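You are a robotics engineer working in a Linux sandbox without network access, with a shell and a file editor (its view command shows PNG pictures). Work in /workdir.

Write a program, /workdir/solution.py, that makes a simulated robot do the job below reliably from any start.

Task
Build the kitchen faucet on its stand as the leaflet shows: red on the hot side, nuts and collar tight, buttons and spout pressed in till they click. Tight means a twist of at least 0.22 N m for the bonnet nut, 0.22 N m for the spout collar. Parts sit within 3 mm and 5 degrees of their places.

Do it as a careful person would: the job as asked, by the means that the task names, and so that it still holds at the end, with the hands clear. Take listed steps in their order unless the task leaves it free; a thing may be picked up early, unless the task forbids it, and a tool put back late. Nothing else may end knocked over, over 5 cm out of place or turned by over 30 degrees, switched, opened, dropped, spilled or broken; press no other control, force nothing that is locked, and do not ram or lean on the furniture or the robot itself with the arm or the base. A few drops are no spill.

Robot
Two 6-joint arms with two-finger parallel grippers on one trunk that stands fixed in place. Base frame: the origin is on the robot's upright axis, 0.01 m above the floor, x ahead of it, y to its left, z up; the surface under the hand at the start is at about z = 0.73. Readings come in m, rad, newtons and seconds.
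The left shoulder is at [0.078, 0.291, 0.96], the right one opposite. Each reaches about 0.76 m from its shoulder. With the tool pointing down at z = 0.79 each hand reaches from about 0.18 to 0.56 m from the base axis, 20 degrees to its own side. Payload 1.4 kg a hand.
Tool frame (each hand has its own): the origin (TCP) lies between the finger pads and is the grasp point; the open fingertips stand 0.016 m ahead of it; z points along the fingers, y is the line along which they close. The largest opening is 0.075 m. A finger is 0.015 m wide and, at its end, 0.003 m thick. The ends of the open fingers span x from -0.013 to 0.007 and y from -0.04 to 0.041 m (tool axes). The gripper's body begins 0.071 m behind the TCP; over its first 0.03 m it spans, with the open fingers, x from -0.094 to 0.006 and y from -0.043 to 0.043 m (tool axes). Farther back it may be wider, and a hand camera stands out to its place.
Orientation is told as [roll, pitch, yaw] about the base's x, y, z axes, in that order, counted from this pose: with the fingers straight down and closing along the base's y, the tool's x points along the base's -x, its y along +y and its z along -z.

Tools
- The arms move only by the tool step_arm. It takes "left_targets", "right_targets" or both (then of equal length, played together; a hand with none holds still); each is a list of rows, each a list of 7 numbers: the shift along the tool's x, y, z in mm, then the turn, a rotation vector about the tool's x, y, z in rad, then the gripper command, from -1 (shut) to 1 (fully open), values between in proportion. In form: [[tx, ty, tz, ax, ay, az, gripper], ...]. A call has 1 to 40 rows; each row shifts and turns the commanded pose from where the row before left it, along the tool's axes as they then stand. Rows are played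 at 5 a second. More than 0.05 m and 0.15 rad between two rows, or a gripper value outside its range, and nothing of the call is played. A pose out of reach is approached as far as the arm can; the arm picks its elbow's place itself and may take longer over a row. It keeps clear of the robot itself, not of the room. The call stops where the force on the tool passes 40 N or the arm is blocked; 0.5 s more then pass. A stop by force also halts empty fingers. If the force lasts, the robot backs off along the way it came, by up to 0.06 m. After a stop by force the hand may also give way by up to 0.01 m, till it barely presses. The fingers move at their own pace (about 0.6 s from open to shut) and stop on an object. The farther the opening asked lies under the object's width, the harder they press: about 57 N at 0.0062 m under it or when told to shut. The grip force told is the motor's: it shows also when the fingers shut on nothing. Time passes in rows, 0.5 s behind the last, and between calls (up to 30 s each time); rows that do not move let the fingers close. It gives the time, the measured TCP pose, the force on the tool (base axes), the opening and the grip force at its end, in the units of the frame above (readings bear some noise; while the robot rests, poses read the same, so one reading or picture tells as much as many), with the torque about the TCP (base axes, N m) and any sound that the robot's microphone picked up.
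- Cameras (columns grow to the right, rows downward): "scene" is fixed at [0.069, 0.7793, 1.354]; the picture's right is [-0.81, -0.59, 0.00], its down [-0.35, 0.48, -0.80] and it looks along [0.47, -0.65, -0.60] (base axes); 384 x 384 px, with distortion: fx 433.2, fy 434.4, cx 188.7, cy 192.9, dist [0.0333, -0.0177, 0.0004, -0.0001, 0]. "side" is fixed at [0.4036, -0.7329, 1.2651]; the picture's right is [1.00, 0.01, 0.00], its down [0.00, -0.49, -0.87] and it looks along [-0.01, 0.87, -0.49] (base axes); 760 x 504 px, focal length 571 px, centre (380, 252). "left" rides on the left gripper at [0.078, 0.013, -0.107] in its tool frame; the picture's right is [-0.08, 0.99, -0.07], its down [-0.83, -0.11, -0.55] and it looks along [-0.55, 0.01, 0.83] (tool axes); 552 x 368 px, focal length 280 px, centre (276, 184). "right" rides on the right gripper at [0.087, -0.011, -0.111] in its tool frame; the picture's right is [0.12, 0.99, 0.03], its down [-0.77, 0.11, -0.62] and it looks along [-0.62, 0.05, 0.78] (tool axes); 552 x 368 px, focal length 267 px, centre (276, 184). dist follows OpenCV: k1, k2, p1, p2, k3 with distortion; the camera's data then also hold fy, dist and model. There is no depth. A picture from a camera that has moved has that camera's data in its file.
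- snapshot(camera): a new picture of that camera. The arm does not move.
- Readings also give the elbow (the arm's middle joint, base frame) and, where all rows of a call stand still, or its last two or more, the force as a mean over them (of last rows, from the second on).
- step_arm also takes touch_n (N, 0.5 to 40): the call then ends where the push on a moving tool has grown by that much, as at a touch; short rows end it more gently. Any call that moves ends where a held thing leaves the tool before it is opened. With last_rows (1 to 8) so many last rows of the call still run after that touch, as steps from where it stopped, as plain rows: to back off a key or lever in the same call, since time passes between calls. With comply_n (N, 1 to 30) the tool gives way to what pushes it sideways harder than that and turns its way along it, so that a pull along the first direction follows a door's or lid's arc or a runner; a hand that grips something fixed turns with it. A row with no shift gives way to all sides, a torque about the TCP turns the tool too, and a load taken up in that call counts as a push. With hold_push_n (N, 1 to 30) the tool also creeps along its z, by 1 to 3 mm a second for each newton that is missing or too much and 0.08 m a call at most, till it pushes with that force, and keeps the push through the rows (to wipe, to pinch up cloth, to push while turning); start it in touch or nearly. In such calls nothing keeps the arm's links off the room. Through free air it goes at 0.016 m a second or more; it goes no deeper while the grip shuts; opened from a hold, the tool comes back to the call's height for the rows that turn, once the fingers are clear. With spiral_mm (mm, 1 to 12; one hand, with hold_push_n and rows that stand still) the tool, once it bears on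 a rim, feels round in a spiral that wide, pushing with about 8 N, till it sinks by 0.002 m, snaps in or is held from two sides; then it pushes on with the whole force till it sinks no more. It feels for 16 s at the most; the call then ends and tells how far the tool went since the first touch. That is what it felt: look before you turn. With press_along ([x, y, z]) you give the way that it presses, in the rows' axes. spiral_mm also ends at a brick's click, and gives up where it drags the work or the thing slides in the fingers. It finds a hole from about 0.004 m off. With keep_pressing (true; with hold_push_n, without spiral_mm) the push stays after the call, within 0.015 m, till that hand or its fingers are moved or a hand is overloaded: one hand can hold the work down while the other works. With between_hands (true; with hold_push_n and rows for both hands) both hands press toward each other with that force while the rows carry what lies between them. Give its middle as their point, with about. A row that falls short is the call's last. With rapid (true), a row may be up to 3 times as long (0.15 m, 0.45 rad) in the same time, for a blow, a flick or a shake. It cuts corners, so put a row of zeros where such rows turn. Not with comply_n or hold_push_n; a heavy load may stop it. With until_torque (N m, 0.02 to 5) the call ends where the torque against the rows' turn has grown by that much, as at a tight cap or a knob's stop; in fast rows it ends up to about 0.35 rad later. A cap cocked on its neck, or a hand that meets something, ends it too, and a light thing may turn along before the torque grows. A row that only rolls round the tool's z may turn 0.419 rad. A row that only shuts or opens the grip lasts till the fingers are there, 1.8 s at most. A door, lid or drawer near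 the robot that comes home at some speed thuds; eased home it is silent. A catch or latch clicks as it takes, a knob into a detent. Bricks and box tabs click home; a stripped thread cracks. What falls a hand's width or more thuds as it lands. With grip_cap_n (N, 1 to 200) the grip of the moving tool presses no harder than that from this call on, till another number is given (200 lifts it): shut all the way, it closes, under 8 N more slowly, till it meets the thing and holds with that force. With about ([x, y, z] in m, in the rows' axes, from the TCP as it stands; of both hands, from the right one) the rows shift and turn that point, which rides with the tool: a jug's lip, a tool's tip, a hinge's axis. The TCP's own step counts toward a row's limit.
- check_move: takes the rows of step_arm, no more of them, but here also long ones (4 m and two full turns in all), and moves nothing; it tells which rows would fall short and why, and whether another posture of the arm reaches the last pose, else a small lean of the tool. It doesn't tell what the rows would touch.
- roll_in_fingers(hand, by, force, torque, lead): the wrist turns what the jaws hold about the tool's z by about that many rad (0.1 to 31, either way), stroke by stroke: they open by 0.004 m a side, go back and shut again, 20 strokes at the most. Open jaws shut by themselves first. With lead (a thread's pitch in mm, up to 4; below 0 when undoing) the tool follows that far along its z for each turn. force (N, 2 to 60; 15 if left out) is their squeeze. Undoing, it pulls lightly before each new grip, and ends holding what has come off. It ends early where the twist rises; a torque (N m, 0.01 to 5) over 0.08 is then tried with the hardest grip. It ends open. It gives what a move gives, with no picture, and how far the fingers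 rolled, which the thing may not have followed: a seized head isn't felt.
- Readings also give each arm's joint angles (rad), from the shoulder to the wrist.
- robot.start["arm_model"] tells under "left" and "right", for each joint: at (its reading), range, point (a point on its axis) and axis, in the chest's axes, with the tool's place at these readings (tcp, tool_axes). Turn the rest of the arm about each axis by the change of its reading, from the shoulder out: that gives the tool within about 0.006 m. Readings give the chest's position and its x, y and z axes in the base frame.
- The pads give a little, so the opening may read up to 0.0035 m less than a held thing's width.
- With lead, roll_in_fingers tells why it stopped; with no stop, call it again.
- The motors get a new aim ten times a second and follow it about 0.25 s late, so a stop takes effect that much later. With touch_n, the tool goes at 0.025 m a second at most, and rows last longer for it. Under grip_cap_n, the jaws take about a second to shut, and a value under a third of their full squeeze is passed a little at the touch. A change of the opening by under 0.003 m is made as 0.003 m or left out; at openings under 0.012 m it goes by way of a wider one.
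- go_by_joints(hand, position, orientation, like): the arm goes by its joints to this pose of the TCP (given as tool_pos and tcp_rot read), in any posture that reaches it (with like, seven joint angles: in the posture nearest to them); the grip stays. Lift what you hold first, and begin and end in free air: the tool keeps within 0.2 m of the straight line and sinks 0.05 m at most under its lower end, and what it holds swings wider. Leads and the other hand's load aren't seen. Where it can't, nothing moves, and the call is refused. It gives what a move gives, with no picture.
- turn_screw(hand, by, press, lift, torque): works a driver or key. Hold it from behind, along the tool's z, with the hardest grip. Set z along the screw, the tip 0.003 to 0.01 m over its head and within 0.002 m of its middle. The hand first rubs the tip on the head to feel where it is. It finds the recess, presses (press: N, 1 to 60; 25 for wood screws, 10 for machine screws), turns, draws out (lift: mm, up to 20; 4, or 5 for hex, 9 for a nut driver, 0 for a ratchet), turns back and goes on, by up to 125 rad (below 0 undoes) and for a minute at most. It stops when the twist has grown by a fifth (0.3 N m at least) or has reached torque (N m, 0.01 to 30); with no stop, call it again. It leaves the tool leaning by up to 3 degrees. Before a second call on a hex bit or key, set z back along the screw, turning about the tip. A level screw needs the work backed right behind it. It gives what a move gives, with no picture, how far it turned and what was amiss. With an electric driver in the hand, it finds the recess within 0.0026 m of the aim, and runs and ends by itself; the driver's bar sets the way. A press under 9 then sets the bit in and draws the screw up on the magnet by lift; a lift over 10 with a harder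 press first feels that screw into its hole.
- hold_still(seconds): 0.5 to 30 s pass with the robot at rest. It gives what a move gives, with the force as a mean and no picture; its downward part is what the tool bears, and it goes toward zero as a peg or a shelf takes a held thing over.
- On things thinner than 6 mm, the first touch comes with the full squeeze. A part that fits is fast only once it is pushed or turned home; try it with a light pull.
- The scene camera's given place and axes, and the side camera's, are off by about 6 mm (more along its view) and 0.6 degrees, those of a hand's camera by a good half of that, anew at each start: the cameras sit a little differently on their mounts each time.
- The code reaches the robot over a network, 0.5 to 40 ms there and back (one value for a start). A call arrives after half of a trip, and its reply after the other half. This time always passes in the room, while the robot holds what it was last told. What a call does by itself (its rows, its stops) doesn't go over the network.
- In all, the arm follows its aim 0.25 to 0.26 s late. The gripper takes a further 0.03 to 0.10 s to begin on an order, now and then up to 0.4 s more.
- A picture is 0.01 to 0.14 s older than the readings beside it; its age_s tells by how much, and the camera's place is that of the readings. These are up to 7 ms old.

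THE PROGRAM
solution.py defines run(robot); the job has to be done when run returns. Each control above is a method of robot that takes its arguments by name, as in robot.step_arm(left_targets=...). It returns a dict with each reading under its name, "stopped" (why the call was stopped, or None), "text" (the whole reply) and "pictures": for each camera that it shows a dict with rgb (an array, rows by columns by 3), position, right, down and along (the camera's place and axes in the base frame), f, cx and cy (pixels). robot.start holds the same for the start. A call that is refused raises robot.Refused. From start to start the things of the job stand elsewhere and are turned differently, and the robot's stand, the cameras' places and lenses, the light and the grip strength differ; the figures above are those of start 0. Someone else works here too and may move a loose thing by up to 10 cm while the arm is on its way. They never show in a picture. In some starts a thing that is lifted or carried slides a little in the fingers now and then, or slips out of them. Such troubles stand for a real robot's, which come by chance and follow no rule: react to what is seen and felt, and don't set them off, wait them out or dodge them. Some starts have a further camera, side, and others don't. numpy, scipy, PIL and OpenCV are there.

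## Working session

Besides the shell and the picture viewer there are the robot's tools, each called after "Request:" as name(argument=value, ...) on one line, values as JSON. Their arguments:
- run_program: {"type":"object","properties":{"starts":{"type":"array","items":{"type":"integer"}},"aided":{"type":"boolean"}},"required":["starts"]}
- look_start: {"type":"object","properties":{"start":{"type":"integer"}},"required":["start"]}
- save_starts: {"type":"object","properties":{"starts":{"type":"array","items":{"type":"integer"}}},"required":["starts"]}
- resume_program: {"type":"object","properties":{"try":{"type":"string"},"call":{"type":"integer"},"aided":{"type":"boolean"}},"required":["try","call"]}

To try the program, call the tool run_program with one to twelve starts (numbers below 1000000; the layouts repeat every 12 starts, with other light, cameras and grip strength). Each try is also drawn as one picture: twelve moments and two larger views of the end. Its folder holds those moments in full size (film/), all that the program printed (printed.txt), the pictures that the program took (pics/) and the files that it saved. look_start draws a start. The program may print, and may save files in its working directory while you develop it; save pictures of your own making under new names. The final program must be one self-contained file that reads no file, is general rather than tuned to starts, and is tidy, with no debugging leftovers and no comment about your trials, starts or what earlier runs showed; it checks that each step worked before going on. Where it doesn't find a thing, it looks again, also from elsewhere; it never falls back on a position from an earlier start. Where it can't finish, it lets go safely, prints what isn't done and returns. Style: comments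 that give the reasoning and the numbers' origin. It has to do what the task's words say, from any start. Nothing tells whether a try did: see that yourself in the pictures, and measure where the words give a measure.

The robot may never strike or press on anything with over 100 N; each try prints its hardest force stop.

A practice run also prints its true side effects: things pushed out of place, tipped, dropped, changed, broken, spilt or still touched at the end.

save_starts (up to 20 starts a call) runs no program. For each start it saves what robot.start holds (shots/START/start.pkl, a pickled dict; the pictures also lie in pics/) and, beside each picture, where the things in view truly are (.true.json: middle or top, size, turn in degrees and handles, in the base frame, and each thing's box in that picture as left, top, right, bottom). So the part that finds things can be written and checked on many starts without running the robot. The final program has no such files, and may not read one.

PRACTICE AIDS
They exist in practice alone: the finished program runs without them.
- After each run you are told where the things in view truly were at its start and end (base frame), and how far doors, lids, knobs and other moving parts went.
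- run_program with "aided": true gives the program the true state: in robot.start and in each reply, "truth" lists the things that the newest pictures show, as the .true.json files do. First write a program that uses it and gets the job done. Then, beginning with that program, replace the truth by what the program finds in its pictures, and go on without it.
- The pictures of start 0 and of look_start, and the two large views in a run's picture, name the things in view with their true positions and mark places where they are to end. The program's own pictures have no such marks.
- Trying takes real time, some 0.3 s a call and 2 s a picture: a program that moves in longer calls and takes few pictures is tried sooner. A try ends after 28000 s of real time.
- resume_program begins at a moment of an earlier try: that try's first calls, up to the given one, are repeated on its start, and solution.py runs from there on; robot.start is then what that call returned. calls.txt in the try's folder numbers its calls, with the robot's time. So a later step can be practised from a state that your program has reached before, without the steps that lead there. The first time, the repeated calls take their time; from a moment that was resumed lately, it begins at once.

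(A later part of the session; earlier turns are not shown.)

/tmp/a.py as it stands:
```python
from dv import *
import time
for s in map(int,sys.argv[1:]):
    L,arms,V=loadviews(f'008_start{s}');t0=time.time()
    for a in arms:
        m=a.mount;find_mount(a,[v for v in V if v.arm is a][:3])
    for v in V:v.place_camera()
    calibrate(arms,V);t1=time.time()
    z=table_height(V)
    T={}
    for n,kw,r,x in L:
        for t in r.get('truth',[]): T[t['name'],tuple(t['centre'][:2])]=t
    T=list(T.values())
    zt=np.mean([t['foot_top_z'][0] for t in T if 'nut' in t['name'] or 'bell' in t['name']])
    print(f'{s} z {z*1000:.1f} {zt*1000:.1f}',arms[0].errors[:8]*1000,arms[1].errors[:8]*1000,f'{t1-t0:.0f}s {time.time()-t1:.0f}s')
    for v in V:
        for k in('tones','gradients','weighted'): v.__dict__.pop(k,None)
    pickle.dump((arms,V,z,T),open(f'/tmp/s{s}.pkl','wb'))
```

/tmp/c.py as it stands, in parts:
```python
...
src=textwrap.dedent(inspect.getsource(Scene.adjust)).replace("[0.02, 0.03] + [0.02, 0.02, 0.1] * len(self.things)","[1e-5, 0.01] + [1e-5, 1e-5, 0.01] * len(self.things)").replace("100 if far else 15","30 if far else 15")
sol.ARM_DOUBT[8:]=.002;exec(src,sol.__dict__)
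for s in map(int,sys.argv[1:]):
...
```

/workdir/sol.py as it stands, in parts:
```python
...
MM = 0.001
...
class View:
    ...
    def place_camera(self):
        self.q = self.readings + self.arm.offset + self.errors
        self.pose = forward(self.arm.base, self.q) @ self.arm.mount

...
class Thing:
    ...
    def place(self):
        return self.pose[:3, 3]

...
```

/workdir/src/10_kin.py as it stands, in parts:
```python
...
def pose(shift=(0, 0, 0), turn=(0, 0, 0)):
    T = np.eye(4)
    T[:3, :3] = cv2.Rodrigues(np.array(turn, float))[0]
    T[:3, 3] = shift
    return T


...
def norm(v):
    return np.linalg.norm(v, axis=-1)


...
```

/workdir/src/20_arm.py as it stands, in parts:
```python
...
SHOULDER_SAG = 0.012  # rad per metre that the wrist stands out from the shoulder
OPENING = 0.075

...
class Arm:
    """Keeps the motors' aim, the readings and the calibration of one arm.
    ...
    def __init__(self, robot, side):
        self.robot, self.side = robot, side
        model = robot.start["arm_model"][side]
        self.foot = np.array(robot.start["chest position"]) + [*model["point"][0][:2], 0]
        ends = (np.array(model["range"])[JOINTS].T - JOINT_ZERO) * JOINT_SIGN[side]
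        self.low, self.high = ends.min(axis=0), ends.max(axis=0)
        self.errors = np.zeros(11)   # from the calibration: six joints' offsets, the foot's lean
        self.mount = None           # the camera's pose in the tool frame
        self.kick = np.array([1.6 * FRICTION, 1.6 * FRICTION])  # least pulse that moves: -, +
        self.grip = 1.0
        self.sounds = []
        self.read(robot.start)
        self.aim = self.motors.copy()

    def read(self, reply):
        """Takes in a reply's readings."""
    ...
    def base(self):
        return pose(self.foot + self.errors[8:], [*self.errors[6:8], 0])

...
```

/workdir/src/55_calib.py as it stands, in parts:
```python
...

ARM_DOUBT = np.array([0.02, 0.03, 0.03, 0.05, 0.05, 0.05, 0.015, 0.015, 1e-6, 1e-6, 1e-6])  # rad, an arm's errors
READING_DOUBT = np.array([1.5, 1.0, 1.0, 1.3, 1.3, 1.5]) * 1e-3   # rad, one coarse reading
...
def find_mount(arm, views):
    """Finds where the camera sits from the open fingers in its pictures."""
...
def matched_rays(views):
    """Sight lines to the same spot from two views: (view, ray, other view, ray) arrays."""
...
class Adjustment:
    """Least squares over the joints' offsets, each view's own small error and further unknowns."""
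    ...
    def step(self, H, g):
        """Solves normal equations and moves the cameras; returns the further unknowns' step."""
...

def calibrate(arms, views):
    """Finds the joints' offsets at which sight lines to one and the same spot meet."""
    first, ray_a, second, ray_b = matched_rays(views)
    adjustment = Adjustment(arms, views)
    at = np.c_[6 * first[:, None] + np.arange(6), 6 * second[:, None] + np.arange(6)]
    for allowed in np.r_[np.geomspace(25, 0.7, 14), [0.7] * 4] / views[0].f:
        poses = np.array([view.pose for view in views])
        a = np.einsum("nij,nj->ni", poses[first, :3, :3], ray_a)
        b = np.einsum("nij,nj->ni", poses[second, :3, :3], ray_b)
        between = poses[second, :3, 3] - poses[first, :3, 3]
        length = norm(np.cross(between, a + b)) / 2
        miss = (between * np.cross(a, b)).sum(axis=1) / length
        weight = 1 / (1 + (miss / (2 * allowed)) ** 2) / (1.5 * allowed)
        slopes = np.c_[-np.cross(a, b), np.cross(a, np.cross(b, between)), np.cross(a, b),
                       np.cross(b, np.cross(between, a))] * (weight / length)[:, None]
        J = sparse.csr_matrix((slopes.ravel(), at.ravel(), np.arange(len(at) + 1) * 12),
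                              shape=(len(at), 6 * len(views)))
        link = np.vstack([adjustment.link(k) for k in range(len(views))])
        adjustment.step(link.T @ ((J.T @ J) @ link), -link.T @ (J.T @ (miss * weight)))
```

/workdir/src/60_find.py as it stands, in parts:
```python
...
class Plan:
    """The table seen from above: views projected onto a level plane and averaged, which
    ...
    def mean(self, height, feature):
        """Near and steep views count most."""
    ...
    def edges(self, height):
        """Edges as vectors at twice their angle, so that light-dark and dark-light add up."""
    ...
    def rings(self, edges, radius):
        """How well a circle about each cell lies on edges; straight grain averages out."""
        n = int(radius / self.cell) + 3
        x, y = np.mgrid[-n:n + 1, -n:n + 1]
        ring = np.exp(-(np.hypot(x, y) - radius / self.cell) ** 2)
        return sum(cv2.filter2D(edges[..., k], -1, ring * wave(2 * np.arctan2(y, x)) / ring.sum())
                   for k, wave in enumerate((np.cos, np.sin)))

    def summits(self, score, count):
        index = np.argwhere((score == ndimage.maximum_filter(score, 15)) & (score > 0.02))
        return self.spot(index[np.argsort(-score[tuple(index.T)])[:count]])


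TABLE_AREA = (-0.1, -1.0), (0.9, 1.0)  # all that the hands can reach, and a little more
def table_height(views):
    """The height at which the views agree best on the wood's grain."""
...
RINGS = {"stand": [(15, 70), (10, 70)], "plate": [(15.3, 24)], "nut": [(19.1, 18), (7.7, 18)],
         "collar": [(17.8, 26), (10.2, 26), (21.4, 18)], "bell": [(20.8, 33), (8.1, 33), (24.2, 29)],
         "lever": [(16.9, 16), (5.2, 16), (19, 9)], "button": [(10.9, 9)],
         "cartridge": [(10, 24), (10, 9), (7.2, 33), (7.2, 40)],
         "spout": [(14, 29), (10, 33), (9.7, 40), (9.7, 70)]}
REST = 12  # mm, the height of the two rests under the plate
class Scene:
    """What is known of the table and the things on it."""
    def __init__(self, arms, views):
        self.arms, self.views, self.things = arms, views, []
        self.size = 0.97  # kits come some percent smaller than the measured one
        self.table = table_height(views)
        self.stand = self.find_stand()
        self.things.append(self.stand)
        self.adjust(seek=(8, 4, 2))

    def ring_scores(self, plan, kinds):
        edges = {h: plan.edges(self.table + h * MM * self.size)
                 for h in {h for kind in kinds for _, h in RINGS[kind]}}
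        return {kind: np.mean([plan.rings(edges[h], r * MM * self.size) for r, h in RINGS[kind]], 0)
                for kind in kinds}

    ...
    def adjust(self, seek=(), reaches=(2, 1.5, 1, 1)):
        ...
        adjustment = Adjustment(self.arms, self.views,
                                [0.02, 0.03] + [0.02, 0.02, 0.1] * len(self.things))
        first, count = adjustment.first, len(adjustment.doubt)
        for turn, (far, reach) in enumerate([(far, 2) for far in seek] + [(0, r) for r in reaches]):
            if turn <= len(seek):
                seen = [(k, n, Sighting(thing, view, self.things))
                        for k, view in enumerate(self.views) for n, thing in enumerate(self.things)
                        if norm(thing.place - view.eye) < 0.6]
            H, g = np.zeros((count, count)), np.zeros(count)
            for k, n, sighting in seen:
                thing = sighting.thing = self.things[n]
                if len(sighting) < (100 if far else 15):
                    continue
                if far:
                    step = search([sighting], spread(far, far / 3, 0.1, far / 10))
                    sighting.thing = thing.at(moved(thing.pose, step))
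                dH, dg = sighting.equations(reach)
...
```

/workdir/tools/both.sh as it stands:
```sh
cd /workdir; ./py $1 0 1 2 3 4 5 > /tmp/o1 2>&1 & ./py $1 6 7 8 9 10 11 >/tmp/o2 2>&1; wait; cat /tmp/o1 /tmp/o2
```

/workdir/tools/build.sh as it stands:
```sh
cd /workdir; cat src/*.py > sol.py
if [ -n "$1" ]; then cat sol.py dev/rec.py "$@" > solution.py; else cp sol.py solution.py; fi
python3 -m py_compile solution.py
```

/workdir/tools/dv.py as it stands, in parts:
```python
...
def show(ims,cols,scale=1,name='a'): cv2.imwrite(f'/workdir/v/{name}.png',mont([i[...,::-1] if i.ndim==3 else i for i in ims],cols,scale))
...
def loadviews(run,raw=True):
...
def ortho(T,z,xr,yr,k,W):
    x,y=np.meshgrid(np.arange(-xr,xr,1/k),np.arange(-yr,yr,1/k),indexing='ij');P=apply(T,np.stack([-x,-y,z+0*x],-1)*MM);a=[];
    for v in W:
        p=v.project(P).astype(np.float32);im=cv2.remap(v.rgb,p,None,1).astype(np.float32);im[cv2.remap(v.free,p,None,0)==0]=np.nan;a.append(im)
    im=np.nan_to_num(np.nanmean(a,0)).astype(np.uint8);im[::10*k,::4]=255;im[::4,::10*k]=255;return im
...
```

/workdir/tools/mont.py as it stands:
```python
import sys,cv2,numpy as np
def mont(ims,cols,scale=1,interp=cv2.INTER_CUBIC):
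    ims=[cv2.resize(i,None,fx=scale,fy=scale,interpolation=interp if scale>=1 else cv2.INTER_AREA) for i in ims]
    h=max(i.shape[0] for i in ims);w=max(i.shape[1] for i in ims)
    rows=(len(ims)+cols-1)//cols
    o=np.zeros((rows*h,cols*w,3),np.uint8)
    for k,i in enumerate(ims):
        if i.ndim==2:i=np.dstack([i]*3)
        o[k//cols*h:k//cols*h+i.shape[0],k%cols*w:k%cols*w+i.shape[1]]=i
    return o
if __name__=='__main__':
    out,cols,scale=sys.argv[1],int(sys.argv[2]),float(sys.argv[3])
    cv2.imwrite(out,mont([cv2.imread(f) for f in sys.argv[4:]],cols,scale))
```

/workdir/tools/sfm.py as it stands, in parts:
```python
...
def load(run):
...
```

```bash
cd /workdir
sed -i 's/0.015, 0.015, 1e-6, 1e-6, 1e-6\]/0.008, 0.015, 0.012, 0.006, 0.004]/; s/\[0.02, 0.03, 0.03, 0.05/[0.01, 0.015, 0.015, 0.05/' src/55_calib.py; tools/build.sh; sed -i 's/errors\[:8\]/errors/g' /tmp/a.py;  tools/both.sh /tmp/a.py; sed -i 's/sol.ARM_DOUBT\[8:\]=.002;//' /tmp/c.py;  tools/both.sh /tmp/c.py
```

```text
0 z 725.3 730.0 [ -6.4   5.9  -7.4 -21.4  28.8 -14.4  -2.1   0.1   0.6   0.2   0.4] [  6.7   9.3 -16.9 -26.6 -23.3 -40.8   1.3  -0.1  -0.6  -0.2  -0.4] 4s 2s
1 z 732.0 734.0 [  5.9   2.9 -11.2  18.  -14.3  38.6   2.9   4.6   3.9   2.5  -0.1] [ -4.3   8.3  -6.6 -24.3  22.5  32.1  -2.7  -4.6  -3.9  -2.5   0.1] 4s 2s
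2 z 738.1 740.0 [  3.3  15.6 -17.7  22.2 -31.   11.9   0.6  -5.1  -2.1   1.3   0.4] [-4.1  3.7 -9.2 35.1 13.5 50.  -1.4  5.1  2.1 -1.3 -0.4] 4s 2s
3 z 738.1 734.0 [ -3.2   1.  -16.9   7.4   4.3  -5.5   0.7  -2.6  -4.2  -0.2   0.5] [  1.5  -5.9 -15.1  36.5 -12.5  -1.1  -2.    2.6   4.2   0.2  -0.5] 4s 2s
4 z 730.1 732.0 [  0.1  -0.7 -22.9   9.   -7.9  10.5   1.3  11.8  -0.1   0.9   0.4] [ -0.1  18.1 -15.6  16.6 -10.4  69.7  -2.3 -11.8   0.1  -0.9  -0.4] 5s 2s
5 z 725.1 730.0 [ -0.1  18.1  -7.3 -18.   24.2 -33.6  -0.1  -8.9  -3.9  -1.6   0.5] [ -1.5   1.  -12.1  17.4   7.7  38.3  -1.1   8.9   3.9   1.6  -0.5] 5s 2s
6 z 730.6 733.0 [  0.4  12.1   0.9 -13.8   3.8 -78.5  -1.6  -8.1 -10.8  -0.5   0.9] [ -5.   -0.2 -18.  103.4  -9.5 -11.7  -0.6   8.1  10.8   0.5  -0.9] 4s 2s
7 z 730.5 730.0 [ -2.4   6.1 -15.2  36.7   7.8 -18.1   1.4   2.7  -2.9   0.3   0.9] [  1.2   9.6 -17.4  60.9  -2.2 -24.5  -3.6  -2.7   2.9  -0.3  -0.9] 5s 2s
8 z 740.7 744.0 [-7.   2.7 -7.1 36.3 19.  20.5  1.3  4.6  2.4 -0.9 -0.1] [  8.1   4.3  -2.   13.7 -46.7 -32.4  -1.   -4.6  -2.4   0.9   0.1] 5s 2s
9 z 737.3 737.0 [  1.5   8.5  -2.4  54.3 -37.   41.7  -0.3  -5.1   2.9   1.7   0.8] [ -0.3   1.7 -14.4  68.  -34.    4.8  -1.6   5.1  -2.9  -1.7  -0.8] 5s 2s
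10 z 729.8 732.0 [  4.2   9.3 -18.   13.4  -9.1  41.7   2.6  -0.9  -0.5  -0.1   0.4] [ -4.5   5.5 -15.3  18.2   8.5  34.   -3.6   0.9   0.5   0.1  -0.4] 5s 2s
11 z 731.2 734.0 [ -1.4  16.4 -20.1  27.8  -8.2  -5.7  -1.4  -0.7  -2.3  -0.7   0.5] [  0.5  13.6 -16.5  51.8 -33.6  -5.2   0.2   0.7   2.3   0.7  -0.5] 5s 2s
0 1.004 1.004 [-11.3  -8.9  -8.9  -9.1  29.5 -12.6   0.3 -12.1  -5.4  -1.9  -5.2] [  2.7  -1.3 -21.4 -15.4 -21.  -41.5  -5.5 -11.4  -9.9   0.9  -3.3] [0.9 0.5 0.5 0.9 0.9 0.9] 0.62
1 1.006 1.006 [  0.8  -0.3 -11.1  17.5 -14.7  39.    3.5 -10.9   1.3   2.9  -4.4] [-10.6   0.7 -10.9 -14.9  24.8  32.5  -7.1 -17.7  -7.2   1.   -4.1] [1.  0.4 0.4 0.7 1.  0.6] 0.66
2 0.947 0.947 [  6.7  18.2 -12.   15.  -30.7  11.3   1.2 -26.3   1.1   2.7  -2.9] [ 2.7 -3.2 -8.7 37.6 13.2 46.1 -4.  -9.6  8.6  0.1 -4.3] [0.8 0.4 0.5 0.8 0.7 0.5] 0.60
3 1.007 1.007 [ -2.2   4.1  -6.7  -4.3   3.7  -5.3   1.  -18.3  -2.8  -0.5  -4.1] [  3.7  -7.4 -12.3  28.9  -9.8  -3.5 -12.9  -5.4   5.    1.9  -1.5] [1.1 0.4 0.5 0.9 0.7 0.6] 0.62
4 0.985 0.985 [  0.5 -12.5 -15.1  11.5  -8.1  10.9   1.2  -3.3  -1.3   1.1  -6. ] [  5.2   2.6 -13.8  26.3 -10.   67.5  -1.1 -20.7   2.7   2.8  -7.6] [1.1 0.4 0.5 1.2 1.3 0.8] 0.69
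5 0.980 0.980 [ -7.1  15.9  -7.6 -15.3  22.4 -33.7  -0.6 -25.1  -5.3  -3.3  -2.1] [ -4.7  -2.4 -27.1  36.7   8.8  37.5  -4.9  -1.3   3.2   1.   -3.7] [1.  0.6 0.7 1.1 1.1 0.7] 0.71
6 0.940 0.940 [ -2.9  -3.3   1.7  -0.8   3.  -78.1  -0.7 -13.8   1.1  -2.2  -2. ] [ -1.4   7.2 -25.3 105.9  -7.9 -12.7  -0.1 -12.5  18.5   0.1  -7.5] [1.3 0.8 0.7 0.9 1.1 1. ] 0.56
7 1.000 1.000 [ -2.5  -1.  -15.1  41.7   8.4 -17.7   1.1 -10.8   6.3  -1.4  -7. ] [  4.9  -1.  -10.6  61.2  -1.2 -27.2  -3.5 -15.2  12.8  -1.7  -8.3] [1.1 0.5 0.6 1.1 0.9 0.8] 0.69
8 0.968 0.968 [ -3.9  10.5 -13.6  41.2  16.4  15.4  -4.9 -24.    6.3  -0.7  -6.3] [ -0.8   1.3   0.7 -13.1 -40.2   3.2  -0.9  -0.8   0.6  -0.4  -0.5] [0.9 0.6 0.5 0.8 0.8 0.7] 0.61
9 0.947 0.947 [ 13.2  -1.7  -3.7  62.  -38.5  40.6  -1.8 -15.8  13.6   3.5  -7.6] [  8.9  14.6 -23.6  69.2 -33.6   4.1  -2.3 -12.   10.6   1.5  -3. ] [2.1 0.6 0.7 1.  1.6 1.3] 0.65
10 0.957 0.957 [ -1.7   2.1 -14.6  17.   -8.4  44.   -0.4 -16.6   0.3   3.4  -5.8] [ -1.7   2.3 -21.7  27.2   8.8  33.6  -1.   -9.    2.1   0.8  -4.9] [0.9 0.7 0.6 1.  1.1 0.7] 0.63
11 0.969 0.969 [  3.    8.  -22.7  36.1  -9.1  -5.5   1.5 -15.7   3.8  -0.7  -5.8] [  6.4  -2.5 -15.1  62.7 -33.   -7.5  -0.  -17.5  11.6   3.4 -10.9] [1.3 0.5 0.6 1.  1.  0.8] 0.69
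```

```bash
cd /workdir && python3 - <<'E'
s=open('src/55_calib.py').read()
i=s.index('def calibrate');
s=s[:i].rstrip()+'''

    def meeting(self, rays, allowed):
        """Normal equations that make matched sight lines meet, to within allowed pixels."""
        first, ray_a, second, ray_b = rays
        poses, allowed = np.array([view.pose for view in self.views]), allowed / self.views[0].f
        a = np.einsum("nij,nj->ni", poses[first, :3, :3], ray_a)
        b = np.einsum("nij,nj->ni", poses[second, :3, :3], ray_b)
        between = poses[second, :3, 3] - poses[first, :3, 3]
        length = norm(np.cross(between, a + b)) / 2
        miss = (between * np.cross(a, b)).sum(axis=1) / length
        weight = 1 / (1 + (miss / (2 * allowed)) ** 2) / (1.5 * allowed)
        slopes = np.c_[-np.cross(a, b), np.cross(a, np.cross(b, between)), np.cross(a, b),
                       np.cross(b, np.cross(between, a))] * (weight / length)[:, None]
        at = np.c_[6 * first[:, None] + np.arange(6), 6 * second[:, None] + np.arange(6)]
        J = sparse.csr_matrix((slopes.ravel(), at.ravel(), np.arange(len(at) + 1) * 12),
                              shape=(len(at), 6 * len(poses)))
        link = np.vstack([self.link(k) for k in range(len(poses))])
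        return link.T @ ((J.T @ J) @ link), -link.T @ (J.T @ (miss * weight))


def calibrate(arms, views, rays):
    """A first calibration, from the wood's grain and whatever else two views share."""
    adjustment = Adjustment(arms, views)
    for allowed in np.r_[np.geomspace(25, 0.7, 14), [0.7] * 3]:
        adjustment.step(*adjustment.meeting(rays, allowed))


'''
open('src/55_calib.py','w').write(s)
s=open('src/20_arm.py').read()
s=s.replace('''        self.errors = np.zeros(11)   # from the calibration: six joints' offsets, the foot's lean
''','''        self.errors = np.zeros(11)  # six joints' offsets, the foot's lean (2) and shift (3)
''').replace("[*self.errors[6:8], 0])","[*self.errors[6:8] + FOOT_LEAN, 0])").replace("OPENING = 0.075","FOOT_LEAN = np.array([0, -0.015])  # rad by which an arm's foot mostly leans back\nOPENING = 0.075")
open('src/20_arm.py','w').write(s)
s=open('src/60_find.py').read()
s=s.replace("H, g = np.zeros((count, count)), np.zeros(count)","H, g = adjustment.meeting(self.rays, 0.7)")
s=s.replace("        self.table = table_height(views)\n","        self.rays = matched_rays(views)\n        calibrate(arms, views, self.rays)\n        self.table = table_height(views)\n")
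s=s.replace('[(14, 29), (10, 33), (9.7, 40), (9.7, 70)]','[(9.7, h) for h in (40, 55, 70, 85, 100, 115)]').replace("seek=(8, 4, 2)","seek=(4, 2)")
s=s.replace('''        return {kind: np.mean([plan.rings(edges[h], r * MM * self.size) for r, h in RINGS[kind]], 0)
                for kind in kinds}''','''        each = {kind: [plan.rings(edges[h], r * MM * self.size) for r, h in RINGS[kind]]
                for kind in kinds}
        return {kind: (np.mean(each[kind], 0) + np.min(each[kind], 0)) / 2 for kind in kinds}''')
open('src/60_find.py','w').write(s)
E
tools/build.sh; cat > /tmp/b.py <<'E'
from dv import *
import time
for s in map(int,sys.argv[1:]):
    L,arms,V=loadviews(f'008_start{s}');t0=time.time();TT=pickle.load(open(f'/tmp/t{s}.pkl','rb'))[1]
    for a in arms: find_mount(a,[v for v in V if v.arm is a][:3])
    for v in V:v.place_camera()
    S=Scene(arms,V);t1=time.time()
    print(s,f'z {S.table*1000:.1f} {TT[1].place[2]*1000:.0f} size {S.size:.3f} {TT[0].size:.3f}',arms[0].errors*1000,np.std([v.errors for v in V],0)*1000)
    P=Plan(V,*TABLE_AREA,1.25*MM)
    o=[]
    for k,sc in S.ring_scores(P,RINGS).items():
        c=P.summits(sc,40);val=sc[tuple(((c-P.low)/P.cell).round().astype(int).T)]
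        rk=[int(np.argmax(norm(c-t.place[:2])<.022)) if norm(c-t.place[:2]).min()<.022 else len(c)-1 for t in TT if t.kind==k]
        if k=='stand':rk=[0,1,2]
        fp=max(v for i,v in enumerate(val) if i not in rk)
        o.append(f"{k[:4]} "+','.join(f"{r}:{val[r]*100:.0f}" for r in rk)+f"/{fp*100:.0f}")
    print('  ',' | '.join(o),f'{t1-t0:.0f}s {time.time()-t1:.0f}s')
    for v in V:
        for k in('tones','gradients','weighted'): v.__dict__.pop(k,None)
    pickle.dump((S,TT),open(f'/tmp/s{s}.pkl','wb'))
E
tools/both.sh /tmp/b.py
```

```text
0 z 737.0 730 size 0.995 1.004 [ -5.8  -0.9  -7.1 -16.9  28.6 -15.    3.1  -3.4   0.7  -1.4   1.4] [0.7 0.7 0.7 1.2 0.9 0.7]
   stan 0:72,1:62,2:58/25 | plat 0:73/67 | nut 1:57,0:66/38 | coll 0:46/33 | bell 0:44,1:43/26 | leve 1:41,0:43/40 | butt 4:36,0:61/60 | cart 1:25,0:27/21 | spou 7:10/25 7s 6s
1 z 743.3 734 size 0.998 1.006 [  6.9  -1.2  -9.7  18.2 -14.3  38.9   2.   -7.2   2.9   0.6  -1.7] [0.9 0.5 0.5 0.9 0.8 0.6]
   stan 0:70,1:63,2:61/29 | plat 0:76/72 | nut 1:59,0:66/43 | coll 0:48/33 | bell 1:45,0:48/28 | leve 2:31,1:36/37 | butt 1:66,0:68/62 | cart 2:17,0:19/18 | spou 4:9/14 6s 6s
2 z 749.3 740 size 0.939 0.947 [  4.2   8.8 -11.3  21.2 -31.6  10.7   0.6 -14.6  -2.3   0.2  -0.3] [1.  0.6 0.7 1.1 0.9 0.8]
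   stan 0:75,1:60,2:57/21 | plat 0:78/75 | nut 39:9,0:62/42 | coll 0:43/32 | bell 1:43,0:49/25 | leve 0:47,15:13/37 | butt 2:53,3:46/67 | cart 1:22,6:13/23 | spou 2:11/12 6s 6s
3 z 745.4 734 size 0.996 1.007 [ -2.6  -4.3  -8.6   2.9   3.8  -5.9   0.5 -14.3  -3.7  -0.2  -1.5] [1.2 0.5 0.6 1.  0.8 0.7]
   stan 0:73,1:64,2:62/21 | plat 0:77/68 | nut 0:71,1:69/29 | coll 0:41/35 | bell 1:29,0:43/22 | leve 1:39,2:37/40 | butt 0:73,39:17/62 | cart 5:13,2:16/19 | spou 2:10/13 6s 5s
4 z 741.0 732 size 0.982 0.985 [  0.1  -8.5 -14.1   5.9  -7.8  10.9  -0.4   0.6  -0.4  -0.4  -0.1] [1.1 0.5 0.6 1.1 1.3 0.9]
   stan 0:74,1:62,2:60/30 | plat 0:73/68 | nut 1:61,0:63/39 | coll 0:50/45 | bell 0:57,1:52/35 | leve 1:41,2:40/45 | butt 0:65,1:64/47 | cart 1:20,3:19/22 | spou 3:10/13 7s 6s
5 z 739.1 730 size 0.973 0.980 [  0.2  13.3  -4.5 -18.   23.6 -35.1  -0.8 -24.4  -5.   -2.8   0.7] [0.9 0.7 0.8 1.2 1.  0.9]
   stan 0:75,1:60,2:55/23 | plat 0:71/67 | nut 1:46,0:63/43 | coll 0:50/38 | bell 0:57,39:9/30 | leve 0:46,2:37/44 | butt 1:66,0:67/52 | cart 0:24,4:17/21 | spou 10:9/15 7s 6s
6 z 738.3 733 size 0.941 0.940 [ -3.4   4.8   3.4  -9.9   3.8 -78.1  -6.4 -11.8 -10.5   0.8   1.1] [1.1 0.8 0.7 1.2 1.1 0.6]
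   stan 0:75,1:56,2:56/27 | plat 0:79/72 | nut 1:42,0:67/35 | coll 1:34/38 | bell 1:38,0:44/31 | leve 2:30,1:38/43 | butt 7:34,0:71/66 | cart 2:22,3:20/43 | spou 25:7/31 7s 6s
7 z 743.8 730 size 0.994 1.000 [ -2.9   2.8 -19.   42.7   8.2 -17.2  -0.3  -7.6  -3.   -0.4   0.5] [1.1 0.6 0.6 1.1 0.8 0.7]
   stan 0:74,1:60,2:57/17 | plat 0:77/70 | nut 0:64,1:63/43 | coll 0:42/37 | bell 0:47,1:37/24 | leve 3:38,1:43/47 | butt 0:67,1:57/54 | cart 0:34,2:17/18 | spou 3:13/16 8s 6s
8 z 758.2 744 size 0.957 0.968 [ -6.4  -1.3  -7.8  43.7  17.7  16.9   1.9 -18.7   2.4  -0.9  -0.7] [0.9 0.4 0.4 0.7 0.9 0.5]
   stan 0:77,1:69,2:61/29 | plat 0:76/63 | nut 0:67,39:10/36 | coll 0:42/37 | bell 0:44,4:22/26 | leve 1:43,0:50/33 | butt 1:49,0:65/44 | cart 2:20,1:21/34 | spou 39:6/14 7s 6s
9 z 747.5 737 size 0.943 0.947 [  1.4   4.1   5.1  50.1 -37.6  40.9  -0.8 -17.6   3.2   1.4   1. ] [1.1 0.7 0.7 1.  1.1 1. ]
   stan 0:76,1:62,2:59/30 | plat 0:75/67 | nut 1:60,0:60/41 | coll 1:47/49 | bell 2:38,0:53/44 | leve 0:47,1:44/37 | butt 1:66,0:72/45 | cart 1:29,4:22/32 | spou 14:8/17 7s 5s
10 z 741.1 732 size 0.952 0.957 [  2.9   2.7 -14.5  15.5  -9.1  41.9  -1.3 -11.2  -0.5   0.5  -2. ] [1.2 0.6 0.6 1.1 1.2 0.9]
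   stan 0:65,1:62,2:61/31 | plat 1:73/76 | nut 0:64,1:55/34 | coll 0:42/38 | bell 0:52,1:38/32 | leve 1:49,0:50/40 | butt 39:18,0:68/62 | cart 0:22,3:17/21 | spou 39:7/12 7s 6s
11 z 744.7 734 size 0.964 0.969 [ -1.2   9.3 -20.1  33.4  -8.6  -6.3  -2.  -15.4  -1.9  -1.3  -1. ] [1.1 0.6 0.6 1.2 0.9 0.7]
   stan 0:71,1:62,2:58/32 | plat 0:78/74 | nut 0:70,1:69/34 | coll 0:43/39 | bell 0:53,1:46/25 | leve 1:42,3:34/44 | butt 0:68,1:61/52 | cart 27:10,0:33/22 | spou 4:10/18 7s 6s
```

```bash
cd /workdir && cat > /tmp/d.py <<'E'
from dv import *
ims=[];im2=[]
for s in (0,4,9):
    S,TT=pickle.load(open(f'/tmp/t{s}.pkl','rb'));t=[t for t in TT if t.kind=='plate'][0]
    P=t.pose@pose([0,.08,0]);P[2,3]=S.table;P[:3,:3]*=S.size
    W=sorted(S.views,key=lambda v:norm(v.eye-P[:3,3]))[:4]
    ims.append(ortho(P,11,70,230,3,W))
for s in (0,1,4,5,9,10):
    S,TT=pickle.load(open(f'/tmp/t{s}.pkl','rb'));t=[t for t in TT if t.kind=='spout'][0]
    P=t.pose.copy();P[2,3]=S.table;P[:3,:3]*=S.size
    W=sorted(S.views,key=lambda v:norm(v.eye-P[:3,3]))[:4]
    im2.append(ortho(P,26,40,40,3,W)[:,5:235])
show(ims+[np.hstack(im2)],1)
E
./py /tmp/d.py
```

```text
(no output)
```

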